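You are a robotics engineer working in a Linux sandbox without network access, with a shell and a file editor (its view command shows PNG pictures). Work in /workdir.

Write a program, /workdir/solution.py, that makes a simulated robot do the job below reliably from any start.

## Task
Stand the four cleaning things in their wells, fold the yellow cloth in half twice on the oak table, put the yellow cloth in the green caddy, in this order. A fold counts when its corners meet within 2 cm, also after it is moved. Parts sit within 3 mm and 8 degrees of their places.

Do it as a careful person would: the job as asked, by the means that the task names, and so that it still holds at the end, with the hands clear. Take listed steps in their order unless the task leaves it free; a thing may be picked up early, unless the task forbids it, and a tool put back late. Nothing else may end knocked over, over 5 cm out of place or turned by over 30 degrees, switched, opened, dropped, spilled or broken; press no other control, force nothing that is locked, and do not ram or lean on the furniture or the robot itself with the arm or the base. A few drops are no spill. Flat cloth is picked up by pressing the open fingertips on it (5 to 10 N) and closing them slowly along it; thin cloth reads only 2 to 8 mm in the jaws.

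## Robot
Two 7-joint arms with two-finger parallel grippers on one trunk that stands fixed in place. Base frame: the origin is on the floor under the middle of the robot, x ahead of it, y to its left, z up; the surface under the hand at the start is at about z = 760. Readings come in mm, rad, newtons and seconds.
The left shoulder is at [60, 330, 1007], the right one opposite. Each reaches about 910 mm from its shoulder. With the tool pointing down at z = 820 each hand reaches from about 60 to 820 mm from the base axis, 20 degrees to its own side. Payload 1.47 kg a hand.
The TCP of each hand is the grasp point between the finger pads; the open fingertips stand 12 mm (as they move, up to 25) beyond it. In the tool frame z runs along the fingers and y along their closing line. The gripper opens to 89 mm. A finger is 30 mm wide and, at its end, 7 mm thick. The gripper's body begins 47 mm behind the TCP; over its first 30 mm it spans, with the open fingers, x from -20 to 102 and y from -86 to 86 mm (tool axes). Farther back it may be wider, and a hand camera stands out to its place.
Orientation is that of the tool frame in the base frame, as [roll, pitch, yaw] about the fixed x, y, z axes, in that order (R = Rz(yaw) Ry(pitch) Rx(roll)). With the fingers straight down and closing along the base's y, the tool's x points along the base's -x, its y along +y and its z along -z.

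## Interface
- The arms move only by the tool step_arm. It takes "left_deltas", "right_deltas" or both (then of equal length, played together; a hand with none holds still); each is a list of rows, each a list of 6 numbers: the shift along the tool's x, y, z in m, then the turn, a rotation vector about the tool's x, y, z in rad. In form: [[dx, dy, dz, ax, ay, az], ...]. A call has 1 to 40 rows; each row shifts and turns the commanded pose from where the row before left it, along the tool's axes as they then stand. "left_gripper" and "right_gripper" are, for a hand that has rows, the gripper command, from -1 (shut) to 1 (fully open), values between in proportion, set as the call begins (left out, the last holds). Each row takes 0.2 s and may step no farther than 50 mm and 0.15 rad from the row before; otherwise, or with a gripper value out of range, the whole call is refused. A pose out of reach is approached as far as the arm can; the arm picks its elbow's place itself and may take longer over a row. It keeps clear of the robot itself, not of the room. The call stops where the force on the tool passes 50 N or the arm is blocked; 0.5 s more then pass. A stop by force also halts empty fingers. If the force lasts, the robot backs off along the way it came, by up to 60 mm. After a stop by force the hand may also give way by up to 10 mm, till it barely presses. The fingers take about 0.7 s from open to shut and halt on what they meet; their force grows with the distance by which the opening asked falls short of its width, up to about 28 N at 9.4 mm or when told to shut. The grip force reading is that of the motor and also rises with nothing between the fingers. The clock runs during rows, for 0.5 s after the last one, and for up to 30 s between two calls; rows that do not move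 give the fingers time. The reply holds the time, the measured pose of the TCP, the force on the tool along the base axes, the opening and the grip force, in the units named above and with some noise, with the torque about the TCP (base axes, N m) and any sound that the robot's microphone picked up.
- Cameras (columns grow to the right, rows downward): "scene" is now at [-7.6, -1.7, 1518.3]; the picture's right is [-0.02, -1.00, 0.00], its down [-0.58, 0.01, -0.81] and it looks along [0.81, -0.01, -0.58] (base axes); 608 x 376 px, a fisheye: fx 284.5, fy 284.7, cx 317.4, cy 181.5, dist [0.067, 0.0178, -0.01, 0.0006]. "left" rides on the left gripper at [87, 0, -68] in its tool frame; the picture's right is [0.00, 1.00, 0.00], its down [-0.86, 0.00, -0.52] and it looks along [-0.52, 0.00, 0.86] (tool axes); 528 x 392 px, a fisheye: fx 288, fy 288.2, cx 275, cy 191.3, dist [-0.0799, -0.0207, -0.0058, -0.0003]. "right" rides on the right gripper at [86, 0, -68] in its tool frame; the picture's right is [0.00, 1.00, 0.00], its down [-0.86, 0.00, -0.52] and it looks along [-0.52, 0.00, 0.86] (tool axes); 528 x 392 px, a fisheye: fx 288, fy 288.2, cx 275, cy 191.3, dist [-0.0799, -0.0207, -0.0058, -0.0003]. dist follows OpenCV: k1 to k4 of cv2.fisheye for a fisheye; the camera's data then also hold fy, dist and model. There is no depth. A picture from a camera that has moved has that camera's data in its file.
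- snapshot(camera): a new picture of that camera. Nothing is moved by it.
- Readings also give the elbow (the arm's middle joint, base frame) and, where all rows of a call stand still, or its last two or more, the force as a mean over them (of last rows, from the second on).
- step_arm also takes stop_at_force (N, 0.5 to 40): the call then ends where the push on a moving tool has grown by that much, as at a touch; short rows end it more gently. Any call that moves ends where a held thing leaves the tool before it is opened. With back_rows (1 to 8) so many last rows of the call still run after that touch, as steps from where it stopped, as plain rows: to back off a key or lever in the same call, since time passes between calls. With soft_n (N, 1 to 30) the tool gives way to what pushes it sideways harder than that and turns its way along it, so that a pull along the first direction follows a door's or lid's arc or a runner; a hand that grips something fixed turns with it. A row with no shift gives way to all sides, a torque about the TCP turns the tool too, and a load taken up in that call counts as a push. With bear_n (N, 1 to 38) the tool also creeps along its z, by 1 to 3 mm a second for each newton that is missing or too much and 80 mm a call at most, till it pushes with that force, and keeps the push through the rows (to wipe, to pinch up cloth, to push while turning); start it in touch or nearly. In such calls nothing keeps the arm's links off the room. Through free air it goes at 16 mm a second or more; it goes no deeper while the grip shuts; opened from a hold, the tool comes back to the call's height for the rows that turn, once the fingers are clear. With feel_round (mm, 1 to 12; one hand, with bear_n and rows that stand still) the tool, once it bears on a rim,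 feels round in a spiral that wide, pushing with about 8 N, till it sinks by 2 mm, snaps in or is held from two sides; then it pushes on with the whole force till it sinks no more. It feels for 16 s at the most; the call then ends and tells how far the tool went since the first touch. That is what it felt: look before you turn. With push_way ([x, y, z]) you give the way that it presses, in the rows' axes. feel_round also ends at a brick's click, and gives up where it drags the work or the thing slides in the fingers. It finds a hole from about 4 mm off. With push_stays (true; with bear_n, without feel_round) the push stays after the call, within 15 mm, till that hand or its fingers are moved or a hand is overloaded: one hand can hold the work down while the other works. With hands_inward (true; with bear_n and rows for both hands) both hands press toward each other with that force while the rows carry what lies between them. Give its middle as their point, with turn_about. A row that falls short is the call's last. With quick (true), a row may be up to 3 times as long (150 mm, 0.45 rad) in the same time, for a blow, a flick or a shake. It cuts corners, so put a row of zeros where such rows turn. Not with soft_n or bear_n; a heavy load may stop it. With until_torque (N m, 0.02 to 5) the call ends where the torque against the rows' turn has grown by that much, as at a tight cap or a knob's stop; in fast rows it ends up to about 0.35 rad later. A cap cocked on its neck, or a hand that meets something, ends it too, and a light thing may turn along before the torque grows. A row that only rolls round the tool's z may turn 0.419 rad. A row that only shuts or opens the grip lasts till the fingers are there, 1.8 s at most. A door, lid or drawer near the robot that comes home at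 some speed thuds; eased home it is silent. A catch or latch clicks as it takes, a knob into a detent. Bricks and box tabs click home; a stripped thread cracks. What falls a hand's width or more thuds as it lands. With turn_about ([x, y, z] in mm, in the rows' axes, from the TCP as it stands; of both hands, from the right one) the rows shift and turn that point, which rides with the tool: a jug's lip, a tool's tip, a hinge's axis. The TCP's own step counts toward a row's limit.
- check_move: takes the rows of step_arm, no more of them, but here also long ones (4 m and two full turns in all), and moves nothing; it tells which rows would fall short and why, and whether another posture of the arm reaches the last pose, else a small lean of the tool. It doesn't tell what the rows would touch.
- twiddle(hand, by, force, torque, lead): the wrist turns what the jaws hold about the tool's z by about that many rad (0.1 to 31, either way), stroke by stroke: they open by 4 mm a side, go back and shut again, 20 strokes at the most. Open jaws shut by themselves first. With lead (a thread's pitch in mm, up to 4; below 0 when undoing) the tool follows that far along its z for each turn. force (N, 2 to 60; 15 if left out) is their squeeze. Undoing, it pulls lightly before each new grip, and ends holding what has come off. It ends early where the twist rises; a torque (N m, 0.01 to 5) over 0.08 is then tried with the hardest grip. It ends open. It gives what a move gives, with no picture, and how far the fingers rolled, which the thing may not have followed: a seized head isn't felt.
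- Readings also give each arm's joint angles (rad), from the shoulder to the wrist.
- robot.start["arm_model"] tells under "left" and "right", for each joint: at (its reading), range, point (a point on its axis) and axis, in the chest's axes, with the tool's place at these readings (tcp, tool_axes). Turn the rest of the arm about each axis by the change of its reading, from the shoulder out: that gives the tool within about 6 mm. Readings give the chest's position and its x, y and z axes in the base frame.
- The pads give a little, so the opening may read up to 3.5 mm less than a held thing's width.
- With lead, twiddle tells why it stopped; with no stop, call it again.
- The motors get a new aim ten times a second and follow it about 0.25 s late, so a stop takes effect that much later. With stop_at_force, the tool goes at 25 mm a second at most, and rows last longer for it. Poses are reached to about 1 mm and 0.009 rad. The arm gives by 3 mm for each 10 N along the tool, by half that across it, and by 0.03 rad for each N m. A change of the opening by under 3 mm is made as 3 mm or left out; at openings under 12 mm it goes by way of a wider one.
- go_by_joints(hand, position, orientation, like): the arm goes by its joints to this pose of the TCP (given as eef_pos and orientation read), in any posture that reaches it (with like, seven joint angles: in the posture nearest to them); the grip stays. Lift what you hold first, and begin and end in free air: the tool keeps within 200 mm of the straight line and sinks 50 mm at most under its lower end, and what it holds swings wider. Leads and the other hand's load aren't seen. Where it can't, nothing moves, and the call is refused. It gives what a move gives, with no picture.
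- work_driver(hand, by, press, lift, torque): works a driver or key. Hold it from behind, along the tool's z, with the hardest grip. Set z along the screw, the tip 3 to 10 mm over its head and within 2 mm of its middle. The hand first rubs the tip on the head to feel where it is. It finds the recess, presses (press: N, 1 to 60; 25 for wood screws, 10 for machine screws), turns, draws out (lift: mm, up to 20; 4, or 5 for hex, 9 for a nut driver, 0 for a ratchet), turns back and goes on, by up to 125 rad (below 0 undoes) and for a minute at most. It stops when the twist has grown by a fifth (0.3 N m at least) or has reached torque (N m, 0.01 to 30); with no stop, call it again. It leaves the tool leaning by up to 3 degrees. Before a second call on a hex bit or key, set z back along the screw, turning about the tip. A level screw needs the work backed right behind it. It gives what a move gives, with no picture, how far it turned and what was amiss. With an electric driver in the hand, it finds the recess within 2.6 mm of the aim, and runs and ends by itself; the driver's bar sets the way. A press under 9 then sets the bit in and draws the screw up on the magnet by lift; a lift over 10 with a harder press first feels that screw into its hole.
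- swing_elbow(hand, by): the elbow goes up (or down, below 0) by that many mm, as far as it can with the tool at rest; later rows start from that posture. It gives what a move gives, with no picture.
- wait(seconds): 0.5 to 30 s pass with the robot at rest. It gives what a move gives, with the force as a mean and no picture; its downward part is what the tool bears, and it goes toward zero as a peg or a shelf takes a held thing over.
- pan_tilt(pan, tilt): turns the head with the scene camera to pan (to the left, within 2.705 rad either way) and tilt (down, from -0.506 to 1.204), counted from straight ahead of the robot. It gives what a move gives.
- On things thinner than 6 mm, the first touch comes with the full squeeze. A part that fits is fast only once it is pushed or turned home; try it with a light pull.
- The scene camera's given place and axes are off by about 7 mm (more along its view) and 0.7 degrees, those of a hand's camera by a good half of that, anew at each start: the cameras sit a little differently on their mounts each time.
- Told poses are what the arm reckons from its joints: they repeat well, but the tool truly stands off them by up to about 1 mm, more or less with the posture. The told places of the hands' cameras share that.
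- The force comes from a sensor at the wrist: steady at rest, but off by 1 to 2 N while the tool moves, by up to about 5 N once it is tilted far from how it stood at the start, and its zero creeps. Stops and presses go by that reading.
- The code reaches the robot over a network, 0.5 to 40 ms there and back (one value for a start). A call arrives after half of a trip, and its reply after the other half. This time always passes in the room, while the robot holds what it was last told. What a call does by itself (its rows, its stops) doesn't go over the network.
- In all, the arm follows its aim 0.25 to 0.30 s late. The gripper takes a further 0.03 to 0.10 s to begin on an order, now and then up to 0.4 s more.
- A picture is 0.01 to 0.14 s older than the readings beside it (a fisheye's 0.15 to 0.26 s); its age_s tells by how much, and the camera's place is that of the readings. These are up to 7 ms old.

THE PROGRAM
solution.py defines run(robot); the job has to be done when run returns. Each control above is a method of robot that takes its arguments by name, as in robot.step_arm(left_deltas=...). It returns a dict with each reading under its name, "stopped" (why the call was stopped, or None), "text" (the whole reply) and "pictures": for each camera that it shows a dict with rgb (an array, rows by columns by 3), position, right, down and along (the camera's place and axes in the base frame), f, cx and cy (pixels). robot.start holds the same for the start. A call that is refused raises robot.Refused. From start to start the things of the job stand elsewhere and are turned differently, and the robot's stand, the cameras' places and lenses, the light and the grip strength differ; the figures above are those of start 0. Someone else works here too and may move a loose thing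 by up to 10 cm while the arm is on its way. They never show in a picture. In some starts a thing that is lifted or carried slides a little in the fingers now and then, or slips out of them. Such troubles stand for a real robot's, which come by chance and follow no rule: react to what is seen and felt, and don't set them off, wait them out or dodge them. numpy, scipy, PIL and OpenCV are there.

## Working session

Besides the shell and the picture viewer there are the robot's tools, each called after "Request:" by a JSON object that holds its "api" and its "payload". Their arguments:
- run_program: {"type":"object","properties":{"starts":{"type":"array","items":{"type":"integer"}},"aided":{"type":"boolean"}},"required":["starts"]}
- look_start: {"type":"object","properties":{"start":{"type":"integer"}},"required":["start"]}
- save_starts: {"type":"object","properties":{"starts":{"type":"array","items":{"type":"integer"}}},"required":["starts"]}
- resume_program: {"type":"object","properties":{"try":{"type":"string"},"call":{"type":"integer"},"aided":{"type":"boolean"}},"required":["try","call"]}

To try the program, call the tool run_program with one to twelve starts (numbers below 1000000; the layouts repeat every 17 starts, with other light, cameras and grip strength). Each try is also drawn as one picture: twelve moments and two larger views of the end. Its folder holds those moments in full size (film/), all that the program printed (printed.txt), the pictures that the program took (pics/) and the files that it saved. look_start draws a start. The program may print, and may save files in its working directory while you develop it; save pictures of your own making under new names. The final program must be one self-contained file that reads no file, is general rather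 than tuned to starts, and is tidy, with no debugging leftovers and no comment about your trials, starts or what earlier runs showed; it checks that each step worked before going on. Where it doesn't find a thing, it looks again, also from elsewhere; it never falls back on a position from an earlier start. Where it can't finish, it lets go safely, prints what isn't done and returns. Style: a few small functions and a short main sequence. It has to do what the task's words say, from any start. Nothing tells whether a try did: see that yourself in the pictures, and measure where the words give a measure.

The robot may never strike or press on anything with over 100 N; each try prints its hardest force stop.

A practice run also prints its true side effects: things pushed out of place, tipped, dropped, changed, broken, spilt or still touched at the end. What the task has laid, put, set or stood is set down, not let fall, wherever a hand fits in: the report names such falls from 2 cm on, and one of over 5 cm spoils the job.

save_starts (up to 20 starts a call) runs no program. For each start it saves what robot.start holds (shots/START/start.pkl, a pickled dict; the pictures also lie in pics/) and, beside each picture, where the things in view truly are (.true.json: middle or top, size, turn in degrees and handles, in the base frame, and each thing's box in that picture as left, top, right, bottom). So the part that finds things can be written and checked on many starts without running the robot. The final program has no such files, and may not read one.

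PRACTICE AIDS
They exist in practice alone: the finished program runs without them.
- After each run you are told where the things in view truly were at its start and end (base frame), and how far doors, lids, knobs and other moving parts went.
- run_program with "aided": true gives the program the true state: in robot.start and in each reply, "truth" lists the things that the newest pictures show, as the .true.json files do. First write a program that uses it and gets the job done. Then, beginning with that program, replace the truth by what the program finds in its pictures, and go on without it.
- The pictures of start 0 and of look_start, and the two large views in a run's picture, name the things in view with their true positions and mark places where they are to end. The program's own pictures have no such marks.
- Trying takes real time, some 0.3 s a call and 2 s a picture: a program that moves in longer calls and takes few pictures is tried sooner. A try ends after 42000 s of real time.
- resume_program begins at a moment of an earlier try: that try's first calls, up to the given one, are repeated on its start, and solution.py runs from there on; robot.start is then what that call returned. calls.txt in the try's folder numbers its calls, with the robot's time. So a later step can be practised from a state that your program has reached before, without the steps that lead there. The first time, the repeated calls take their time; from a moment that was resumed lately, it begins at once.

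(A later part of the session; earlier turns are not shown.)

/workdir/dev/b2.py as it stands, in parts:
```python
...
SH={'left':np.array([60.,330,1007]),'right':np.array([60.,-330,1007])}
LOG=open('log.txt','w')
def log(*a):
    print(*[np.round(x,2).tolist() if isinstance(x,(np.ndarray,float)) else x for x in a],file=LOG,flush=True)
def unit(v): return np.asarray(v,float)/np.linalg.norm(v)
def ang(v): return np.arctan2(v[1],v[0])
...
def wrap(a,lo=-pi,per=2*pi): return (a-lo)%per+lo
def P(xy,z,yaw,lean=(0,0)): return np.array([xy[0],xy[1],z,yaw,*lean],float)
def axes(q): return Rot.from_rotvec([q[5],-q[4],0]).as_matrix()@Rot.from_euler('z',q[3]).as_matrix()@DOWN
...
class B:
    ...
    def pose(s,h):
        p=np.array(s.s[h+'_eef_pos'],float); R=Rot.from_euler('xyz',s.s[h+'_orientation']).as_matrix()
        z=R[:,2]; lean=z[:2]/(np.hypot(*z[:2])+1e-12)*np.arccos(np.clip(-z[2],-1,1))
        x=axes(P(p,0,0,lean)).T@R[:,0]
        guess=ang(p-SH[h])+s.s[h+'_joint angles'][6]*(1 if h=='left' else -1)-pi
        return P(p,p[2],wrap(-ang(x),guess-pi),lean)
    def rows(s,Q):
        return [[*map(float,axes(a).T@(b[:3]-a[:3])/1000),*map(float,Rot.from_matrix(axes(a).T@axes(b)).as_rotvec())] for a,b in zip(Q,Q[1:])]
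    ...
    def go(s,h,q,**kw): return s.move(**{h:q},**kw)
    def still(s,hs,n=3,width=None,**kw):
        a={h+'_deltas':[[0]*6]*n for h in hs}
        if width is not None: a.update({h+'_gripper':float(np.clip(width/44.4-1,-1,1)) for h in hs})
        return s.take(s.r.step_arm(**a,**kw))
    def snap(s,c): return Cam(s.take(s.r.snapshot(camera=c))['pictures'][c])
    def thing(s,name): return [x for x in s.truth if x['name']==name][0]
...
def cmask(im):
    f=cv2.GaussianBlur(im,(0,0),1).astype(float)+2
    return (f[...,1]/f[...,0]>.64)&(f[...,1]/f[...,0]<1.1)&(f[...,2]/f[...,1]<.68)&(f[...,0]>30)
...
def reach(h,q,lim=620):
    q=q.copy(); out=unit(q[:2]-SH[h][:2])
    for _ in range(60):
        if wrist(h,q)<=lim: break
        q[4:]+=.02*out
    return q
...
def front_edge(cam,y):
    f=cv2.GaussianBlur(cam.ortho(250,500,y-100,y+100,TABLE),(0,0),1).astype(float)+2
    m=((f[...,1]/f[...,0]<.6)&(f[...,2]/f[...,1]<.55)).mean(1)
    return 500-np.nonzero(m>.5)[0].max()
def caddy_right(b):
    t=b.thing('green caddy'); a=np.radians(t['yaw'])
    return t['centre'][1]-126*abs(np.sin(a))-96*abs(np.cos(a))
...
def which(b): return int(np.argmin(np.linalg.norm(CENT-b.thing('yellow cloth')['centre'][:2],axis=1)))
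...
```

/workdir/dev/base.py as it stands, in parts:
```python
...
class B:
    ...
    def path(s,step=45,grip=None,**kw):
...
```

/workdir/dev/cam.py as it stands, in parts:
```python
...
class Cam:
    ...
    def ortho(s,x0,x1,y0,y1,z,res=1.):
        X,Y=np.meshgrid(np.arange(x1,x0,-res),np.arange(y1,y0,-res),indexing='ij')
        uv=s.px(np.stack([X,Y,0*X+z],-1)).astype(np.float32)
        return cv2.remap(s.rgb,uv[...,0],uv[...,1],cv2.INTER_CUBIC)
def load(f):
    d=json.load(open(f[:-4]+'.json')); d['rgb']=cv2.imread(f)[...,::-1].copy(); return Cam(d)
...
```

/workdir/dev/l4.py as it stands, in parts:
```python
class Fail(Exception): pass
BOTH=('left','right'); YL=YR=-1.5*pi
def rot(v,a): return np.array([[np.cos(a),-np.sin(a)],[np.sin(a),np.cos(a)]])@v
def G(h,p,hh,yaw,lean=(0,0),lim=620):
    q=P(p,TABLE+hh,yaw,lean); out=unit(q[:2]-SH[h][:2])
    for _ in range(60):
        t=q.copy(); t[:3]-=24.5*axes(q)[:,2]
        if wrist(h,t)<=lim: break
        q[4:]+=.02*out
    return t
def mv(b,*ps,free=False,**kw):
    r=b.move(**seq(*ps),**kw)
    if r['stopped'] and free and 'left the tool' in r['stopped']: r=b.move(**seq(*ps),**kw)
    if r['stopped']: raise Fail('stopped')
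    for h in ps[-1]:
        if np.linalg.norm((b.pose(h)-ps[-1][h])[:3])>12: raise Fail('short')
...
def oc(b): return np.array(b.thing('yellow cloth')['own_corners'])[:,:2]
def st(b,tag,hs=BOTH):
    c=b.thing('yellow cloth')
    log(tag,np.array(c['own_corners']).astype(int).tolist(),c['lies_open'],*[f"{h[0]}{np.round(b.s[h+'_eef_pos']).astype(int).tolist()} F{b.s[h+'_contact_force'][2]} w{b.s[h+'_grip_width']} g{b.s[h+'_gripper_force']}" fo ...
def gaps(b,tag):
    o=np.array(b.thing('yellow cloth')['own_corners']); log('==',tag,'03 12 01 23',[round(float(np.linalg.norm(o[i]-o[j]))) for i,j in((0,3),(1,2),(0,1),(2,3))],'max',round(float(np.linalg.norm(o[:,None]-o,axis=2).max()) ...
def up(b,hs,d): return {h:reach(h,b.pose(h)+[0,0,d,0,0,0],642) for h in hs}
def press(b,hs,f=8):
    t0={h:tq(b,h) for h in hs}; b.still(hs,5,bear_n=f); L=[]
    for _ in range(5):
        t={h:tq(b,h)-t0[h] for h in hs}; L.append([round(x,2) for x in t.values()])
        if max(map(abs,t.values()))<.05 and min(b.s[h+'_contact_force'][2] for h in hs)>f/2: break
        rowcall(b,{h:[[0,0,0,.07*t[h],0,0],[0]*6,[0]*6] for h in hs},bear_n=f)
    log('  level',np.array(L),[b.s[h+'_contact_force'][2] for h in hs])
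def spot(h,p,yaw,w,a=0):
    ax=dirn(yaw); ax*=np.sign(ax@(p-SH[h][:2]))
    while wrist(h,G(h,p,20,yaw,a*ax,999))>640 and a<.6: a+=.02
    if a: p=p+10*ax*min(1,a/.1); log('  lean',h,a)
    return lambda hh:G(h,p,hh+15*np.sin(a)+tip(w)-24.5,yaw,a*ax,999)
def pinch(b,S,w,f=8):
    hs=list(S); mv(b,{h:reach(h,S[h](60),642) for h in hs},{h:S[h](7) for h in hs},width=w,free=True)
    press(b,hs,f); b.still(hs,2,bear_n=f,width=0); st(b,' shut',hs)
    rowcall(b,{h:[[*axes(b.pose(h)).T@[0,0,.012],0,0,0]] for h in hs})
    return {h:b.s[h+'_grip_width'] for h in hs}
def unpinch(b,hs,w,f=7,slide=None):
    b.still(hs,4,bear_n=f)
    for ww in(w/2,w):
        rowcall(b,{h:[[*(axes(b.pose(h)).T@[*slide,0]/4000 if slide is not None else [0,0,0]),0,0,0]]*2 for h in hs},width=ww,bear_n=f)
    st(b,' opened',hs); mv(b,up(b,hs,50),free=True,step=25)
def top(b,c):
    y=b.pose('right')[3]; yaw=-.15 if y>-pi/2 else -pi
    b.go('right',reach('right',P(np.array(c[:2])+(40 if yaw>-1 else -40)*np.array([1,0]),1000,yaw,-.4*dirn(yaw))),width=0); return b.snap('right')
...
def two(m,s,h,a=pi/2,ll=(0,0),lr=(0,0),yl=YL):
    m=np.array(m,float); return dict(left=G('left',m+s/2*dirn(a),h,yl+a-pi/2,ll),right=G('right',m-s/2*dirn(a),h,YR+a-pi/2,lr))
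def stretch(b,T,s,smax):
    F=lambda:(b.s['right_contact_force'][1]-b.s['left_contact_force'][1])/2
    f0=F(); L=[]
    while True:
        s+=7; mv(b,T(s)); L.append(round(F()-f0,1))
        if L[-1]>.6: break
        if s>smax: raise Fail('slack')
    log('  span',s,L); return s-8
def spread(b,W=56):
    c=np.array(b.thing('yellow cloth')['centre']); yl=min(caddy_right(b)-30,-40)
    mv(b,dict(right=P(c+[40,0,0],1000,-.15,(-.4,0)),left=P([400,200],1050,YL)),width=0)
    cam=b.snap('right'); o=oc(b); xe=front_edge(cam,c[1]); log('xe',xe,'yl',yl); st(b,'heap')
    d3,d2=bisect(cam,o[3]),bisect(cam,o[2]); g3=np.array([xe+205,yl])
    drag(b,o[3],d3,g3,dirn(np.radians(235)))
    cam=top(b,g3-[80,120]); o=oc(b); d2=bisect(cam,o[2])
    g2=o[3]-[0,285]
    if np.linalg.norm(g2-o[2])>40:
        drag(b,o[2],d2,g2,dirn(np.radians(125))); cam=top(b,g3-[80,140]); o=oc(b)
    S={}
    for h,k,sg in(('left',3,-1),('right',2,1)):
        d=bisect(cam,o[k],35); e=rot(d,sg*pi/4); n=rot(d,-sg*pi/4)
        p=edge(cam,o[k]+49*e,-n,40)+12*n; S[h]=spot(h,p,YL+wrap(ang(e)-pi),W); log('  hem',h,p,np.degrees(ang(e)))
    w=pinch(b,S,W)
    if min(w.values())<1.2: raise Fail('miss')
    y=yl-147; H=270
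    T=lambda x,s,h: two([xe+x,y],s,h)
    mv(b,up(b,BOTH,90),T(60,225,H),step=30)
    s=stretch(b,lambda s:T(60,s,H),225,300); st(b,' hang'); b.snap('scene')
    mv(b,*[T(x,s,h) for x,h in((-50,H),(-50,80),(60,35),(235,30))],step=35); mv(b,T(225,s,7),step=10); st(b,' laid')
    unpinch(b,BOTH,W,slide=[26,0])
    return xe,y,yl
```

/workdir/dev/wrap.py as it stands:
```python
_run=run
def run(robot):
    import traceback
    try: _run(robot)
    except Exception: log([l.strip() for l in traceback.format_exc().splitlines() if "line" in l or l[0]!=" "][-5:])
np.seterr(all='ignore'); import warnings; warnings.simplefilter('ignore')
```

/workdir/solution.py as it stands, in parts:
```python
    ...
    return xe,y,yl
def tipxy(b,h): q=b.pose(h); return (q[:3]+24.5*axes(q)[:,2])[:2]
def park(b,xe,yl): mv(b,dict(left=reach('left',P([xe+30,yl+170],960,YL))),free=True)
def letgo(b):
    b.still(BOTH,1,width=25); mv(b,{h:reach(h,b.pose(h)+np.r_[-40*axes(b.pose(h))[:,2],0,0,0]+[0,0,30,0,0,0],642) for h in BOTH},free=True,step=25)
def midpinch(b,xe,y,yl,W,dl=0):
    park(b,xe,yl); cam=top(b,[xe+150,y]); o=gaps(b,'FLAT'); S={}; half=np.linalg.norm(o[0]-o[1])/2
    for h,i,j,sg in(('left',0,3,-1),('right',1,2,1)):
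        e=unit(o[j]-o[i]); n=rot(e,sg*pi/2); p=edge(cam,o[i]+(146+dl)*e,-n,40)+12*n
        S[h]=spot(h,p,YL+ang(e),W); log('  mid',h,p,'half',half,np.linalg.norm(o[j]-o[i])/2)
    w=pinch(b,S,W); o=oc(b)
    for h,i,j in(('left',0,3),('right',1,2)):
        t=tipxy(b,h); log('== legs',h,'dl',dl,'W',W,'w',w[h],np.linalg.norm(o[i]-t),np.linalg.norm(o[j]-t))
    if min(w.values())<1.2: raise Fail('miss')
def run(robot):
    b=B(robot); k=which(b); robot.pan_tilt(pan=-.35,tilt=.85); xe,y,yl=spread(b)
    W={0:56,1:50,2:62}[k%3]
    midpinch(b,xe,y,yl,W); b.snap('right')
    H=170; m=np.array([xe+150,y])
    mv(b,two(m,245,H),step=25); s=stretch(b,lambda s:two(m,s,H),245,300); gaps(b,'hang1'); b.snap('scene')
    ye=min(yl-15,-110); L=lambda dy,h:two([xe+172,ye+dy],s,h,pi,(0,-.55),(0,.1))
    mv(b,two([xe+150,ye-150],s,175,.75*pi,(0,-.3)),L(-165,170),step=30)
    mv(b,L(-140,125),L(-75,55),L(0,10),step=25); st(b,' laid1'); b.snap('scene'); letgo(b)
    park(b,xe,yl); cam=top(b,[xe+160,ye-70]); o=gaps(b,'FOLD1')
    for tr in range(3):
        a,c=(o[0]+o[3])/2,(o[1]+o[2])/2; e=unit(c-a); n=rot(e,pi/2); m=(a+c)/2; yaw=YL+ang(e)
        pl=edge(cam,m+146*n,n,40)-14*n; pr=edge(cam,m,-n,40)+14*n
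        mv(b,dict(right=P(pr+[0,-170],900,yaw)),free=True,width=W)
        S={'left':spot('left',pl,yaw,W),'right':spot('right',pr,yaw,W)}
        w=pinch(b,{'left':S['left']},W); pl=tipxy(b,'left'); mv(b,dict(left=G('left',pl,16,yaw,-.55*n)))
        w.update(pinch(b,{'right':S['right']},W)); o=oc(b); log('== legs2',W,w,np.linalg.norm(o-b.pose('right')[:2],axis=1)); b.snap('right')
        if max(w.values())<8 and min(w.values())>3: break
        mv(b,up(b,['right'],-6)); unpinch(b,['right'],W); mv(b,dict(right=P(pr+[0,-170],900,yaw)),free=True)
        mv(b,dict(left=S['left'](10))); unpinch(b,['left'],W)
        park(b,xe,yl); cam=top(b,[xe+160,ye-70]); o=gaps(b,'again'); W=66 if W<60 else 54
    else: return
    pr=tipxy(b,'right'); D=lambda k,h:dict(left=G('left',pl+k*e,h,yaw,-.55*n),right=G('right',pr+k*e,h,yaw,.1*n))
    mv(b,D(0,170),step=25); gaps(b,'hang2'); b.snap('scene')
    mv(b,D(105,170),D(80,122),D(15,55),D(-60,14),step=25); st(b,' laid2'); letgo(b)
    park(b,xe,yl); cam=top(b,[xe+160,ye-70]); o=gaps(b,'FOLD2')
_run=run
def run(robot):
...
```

View /workdir/v/a.png

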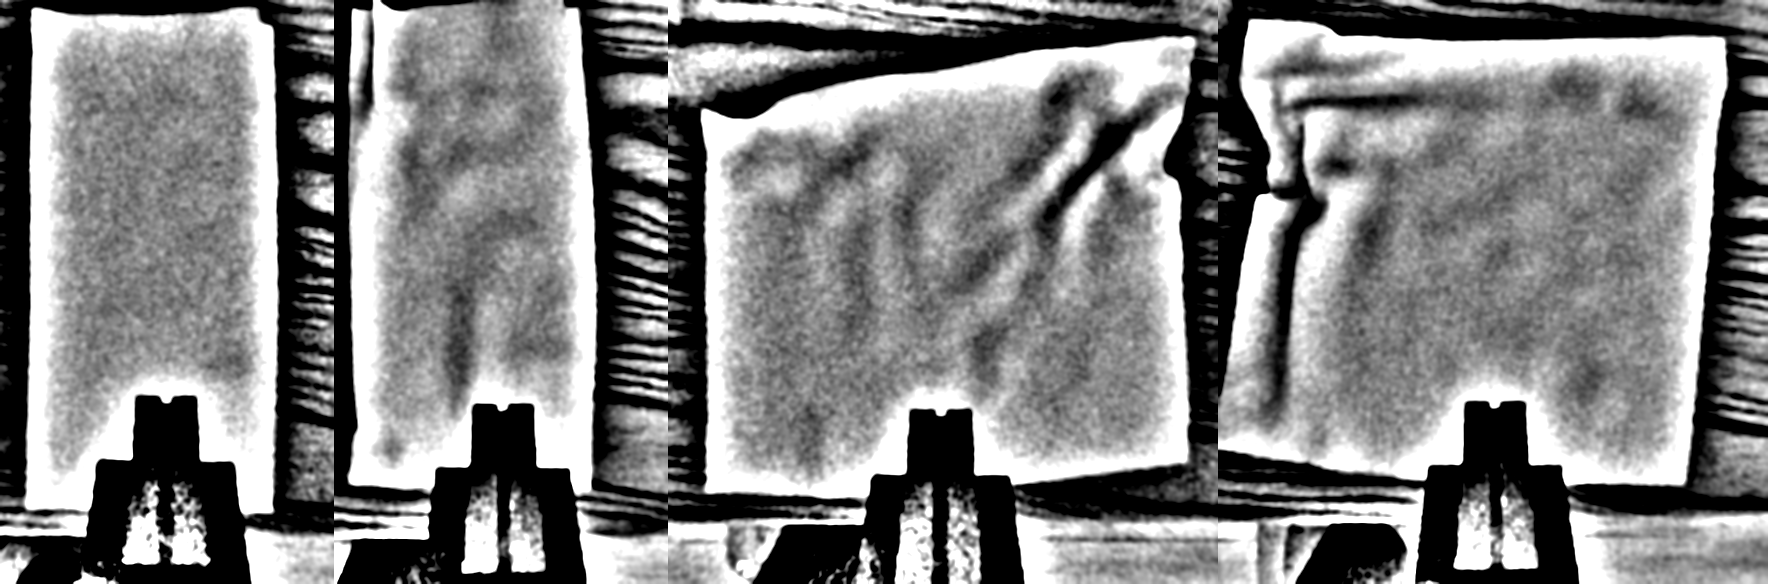

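```bash
cd /workdir
python - <<'E'
import re
s=open('dev/l4.py').read()
s=s[:s.index('def spread')]
s=s.replace("press(b,hs,f); b.still(hs,2,bear_n=f,width=0); st(b,' shut',hs)",
"press(b,hs,f); t=b.s['t']; b.still(hs,2,bear_n=f,width=13); t1=b.s['t']; b.still(hs,1,width=0); log('  times',t1-t,b.s['t']-t1); st(b,' shut',hs)")
s=s.replace("if max(map(abs,t.values()))<.05","if max(map(abs,t.values()))<.07").replace("for _ in range(5):\n        t={","for _ in range(3):\n        t={")
s+='''def tipxy(b,h): q=b.pose(h); return (q[:3]+24.5*axes(q)[:,2])[:2]
def park(b,xe,yl): mv(b,dict(left=reach('left',P([xe+30,yl+170],960,YL))),free=True)
def letgo(b):
    b.still(BOTH,1,width=25); mv(b,{h:reach(h,b.pose(h)+np.r_[-40*axes(b.pose(h))[:,2],0,0,0]+[0,0,30,0,0,0],642) for h in BOTH},free=True,step=25)
def outline(cam,c,r=220):
    m=cmask(cam.ortho(c[0]-r,c[0]+r,c[1]-r,c[1]+r,763)); m=cv2.morphologyEx(m.astype(np.uint8),cv2.MORPH_OPEN,np.ones((5,5)))
    k=max(cv2.findContours(m,cv2.RETR_EXTERNAL,cv2.CHAIN_APPROX_NONE)[0],key=cv2.contourArea)[:,0]
    return np.array([c[0]+r,c[1]+r])-k[:,::-1]
def side(O,p,sg):
    # direction of the outline leaving corner p; sg=+1 counterclockwise
    A=np.sum(O[:,0]*np.roll(O[:,1],-1)-O[:,1]*np.roll(O[:,0],-1)); i=np.argmin(np.linalg.norm(O-p,axis=1))
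    Q=O[(i+int(sg*np.sign(A))*np.arange(8,90))%len(O)]; Q=Q[np.linalg.norm(Q-p,axis=1)<72]
    e=np.linalg.svd(Q-Q.mean(0))[2][0]; e*=np.sign(e@(Q.mean(0)-p)); return Q.mean(0)+e*((p-Q.mean(0))@e),e
def hem(b,h,k,cam,W,y0):
    sg=1 if h=='left' else -1
    for d,i in((43.5,5),(48,2),(58,6)):
        o=oc(b); c,e=side(outline(cam,o[k]),o[k],sg); p=c+d*e+i*rot(e,sg*pi/2); yaw=y0+wrap(ang(e)-pi)
        S=spot(h,p,yaw,W); log('  hem',h,p,np.degrees(ang(e))); w=pinch(b,{h:S},W)[h]
        if 1.5<w<4: return p,yaw
        mv(b,up(b,[h],-6)); unpinch(b,[h],W+6)
    raise Fail('hem')
def spread(b,W=50):
    c=np.array(b.thing('yellow cloth')['centre']); yl=min(caddy_right(b)-30,-40)
    mv(b,dict(right=reach('right',P(c-[20,0,0],1000,-pi,(.4,0))),left=P([400,330],1050,YL)),width=0)
    cam=b.snap('right'); o=oc(b); xe=front_edge(b.snap('scene'),c[1]); log('xe',xe,'yl',yl); st(b,'heap')
    xe=min((334,385,435),key=lambda x:abs(x-xe))
    if np.linalg.norm(o[3]-[40,0]-SH['left'][:2])>700:
        O=outline(cam,c); d=unit(SH['left'][:2]-c[:2]); p=O[np.argmax(O@d)]; p=p+25*unit(c[:2]-p)
        goal=np.array([xe+40,yl-30]); sh=goal-p; sh*=min(1,(np.linalg.norm(o[3]-[40,0]-SH['left'][:2])-660)/(sh@d)); log('lobe',p,sh)
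        mv(b,{'right':G('right',p,80,-pi)},{'right':G('right',p,14,-pi)},free=True); b.still(['right'],6,bear_n=4)
        b.go('right',b.pose('right')+[*sh,0,0,0,0],step=20,bear_n=4); st(b,' dragged',['right']); mv(b,up(b,['right'],50),free=True)
        cam=top(b,c[:2]+sh)
    p,yaw=hem(b,'right',2,cam,W,-pi/2); o=oc(b)
    g=o[3]+[-45,-235]; mv(b,dict(right=G('right',p,50,yaw)),dict(right=G('right',g,50,-pi/2,(0,.3))),step=25)
    mv(b,dict(left=reach('left',P(oc(b)[3]+[-60,70],900,YL,(0,-.2))))); cam=b.snap('left')
    hem(b,'left',3,cam,W,YL)
    y=yl-147; H=275
    T=lambda x,s,h,l=0: dict(left=G('left',[xe+x,y+s/2],h,YL,(l,-.15*(h>20))),right=G('right',[xe+x,y-s/2],h,-pi/2,(l,.15*(h>20))))
    mv(b,up(b,BOTH,90),T(60,235,H),step=30)
    s=stretch(b,lambda s:T(60,s,H),235,310)+3; st(b,' hang'); b.snap('scene')
    mv(b,*[T(x,s,h) for x,h in((-50,H),(-50,90),(60,55),(245,55))],step=35); mv(b,T(235,s,40,.2),T(200,s,7),step=12); st(b,' laid')
    unpinch(b,BOTH,W+6,slide=[66,0]); st(b,' spread')
    return xe,y,yl
'''
open('dev/l5.py','w').write(s)
E
cat > dev/e14.py <<'E'
def midpinch(b,cam,W,dl,f):
    o=oc(b); S={}; P0={}
    for h,i,j,sg in(('left',0,3,-1),('right',1,2,1)):
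        e=unit(o[j]-o[i]); n=rot(e,sg*pi/2); p=o[i]+(145+dl[h])*e+10*n
        S[h]=spot(h,p,YL+ang(e),W); P0[h]=e
    w=pinch(b,S,W,f); o2=oc(b)
    for h,i,j in(('left',0,3),('right',1,2)):
        t=tipxy(b,h); e=P0[h]; log('== legs',h[0],'W',W,'f',f,'dl',dl[h],'w',w[h],b.s[h+'_gripper_force'],'legs',round((t-o2[i])@e),round((o2[j]-t)@e),'len0',round((o[j]-o[i])@e),'top',b.thing('yellow cloth')['top_z'],'z',b.s[h+'_eef_pos'][2])
def run(robot):
    b=B(robot); k=which(b); robot.pan_tilt(pan=-.35,tilt=.85); xe,y,yl=spread(b)
    park(b,xe,yl); cam=top(b,[xe+150,y]); o=gaps(b,'FLAT')
    if abs(np.linalg.norm(o[0]-o[1])-290)>10: return
    rng=np.random.default_rng(k)
    for i in range(6):
        W=[32,38,44,50][(i+k)%4]; f=[7,10][(i//2+k//4)%2]; dl={h:int(rng.choice([-4,0,0,4])) for h in BOTH}
        midpinch(b,cam,W,dl,f); b.snap('right')
        mv(b,up(b,BOTH,-6),free=True); unpinch(b,BOTH,W+14)
    park(b,xe,yl); cam=top(b,[xe+150,y]); o=gaps(b,'END')
    for lean in(0,.1):
        T=lambda s:two([xe+160,yl-90],s,140,pi/2,(0,-lean),(0,lean),-pi/2)
        mv(b,T(260),free=True); Q=[T(s) for s in range(260,90,-10)]
        r=robot.check_move(**{h+'_deltas':b.rows([q[h] for q in Q]) for h in BOTH}); log('== check',lean,r['text'][:400])
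E
cat dev/b2.py dev/cam.py dev/l5.py dev/e14.py dev/wrap.py > solution.py; python -c "import ast;ast.parse(open('solution.py').read())"
python - <<'E'
import sys; sys.path.insert(0,'dev')
exec(open('solution.py').read().replace("open('log.txt','w')","open('/tmp/log.txt','w')"))
for s,p2,p3 in((6,[483,-402],[534,-187]),(10,[580,-310],[661,-107])):
    cam=load(f'runs/016_start{s}/pics/003_right.png')
    for p,sg in((p2,-1),(p3,1)): c,e=side(outline(cam,np.array(p)),np.array(p),sg); print(c,np.degrees(ang(e)))
for s in (0,4,5,6,8,12,13):
    print(s,front_edge(load(f'runs/016_start{s}/pics/000_scene.png'),-200))
E
```

```text
[ 483.45315912 -401.84480099] 108.90542757503906
[ 534.75605265 -190.82563978] -168.8208182453152
[ 577.3309791  -310.52280319] 101.08267863953012
[ 660.93903162 -106.58681008] -171.60626948910607
0 408
4 320
5 386
6 365
8 472
12 412
13 372
```

```bash
cd /workdir; sed -i "s/xe=front_edge(b.snap('scene'),c\[1\]);/xe=front_edge(Cam(b.r.start['pictures']['scene']),-200);/; s/xe=min((334,385,435),key=lambda x:abs(x-xe))/xe=min((335,385,435,485),key=lambda x:abs(x-xe-14))/" dev/l5.py; cat dev/b2.py dev/cam.py dev/l5.py dev/e14.py dev/wrap.py > solution.py; grep -n "xe=" dev/l5.py | cut -c1-200
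```

```text
97:    cam=b.snap('right'); o=oc(b); xe=front_edge(Cam(b.r.start['pictures']['scene']),-200); log('xe',xe,'yl',yl); st(b,'heap')
98:    xe=min((335,385,435,485),key=lambda x:abs(x-xe-14))
```

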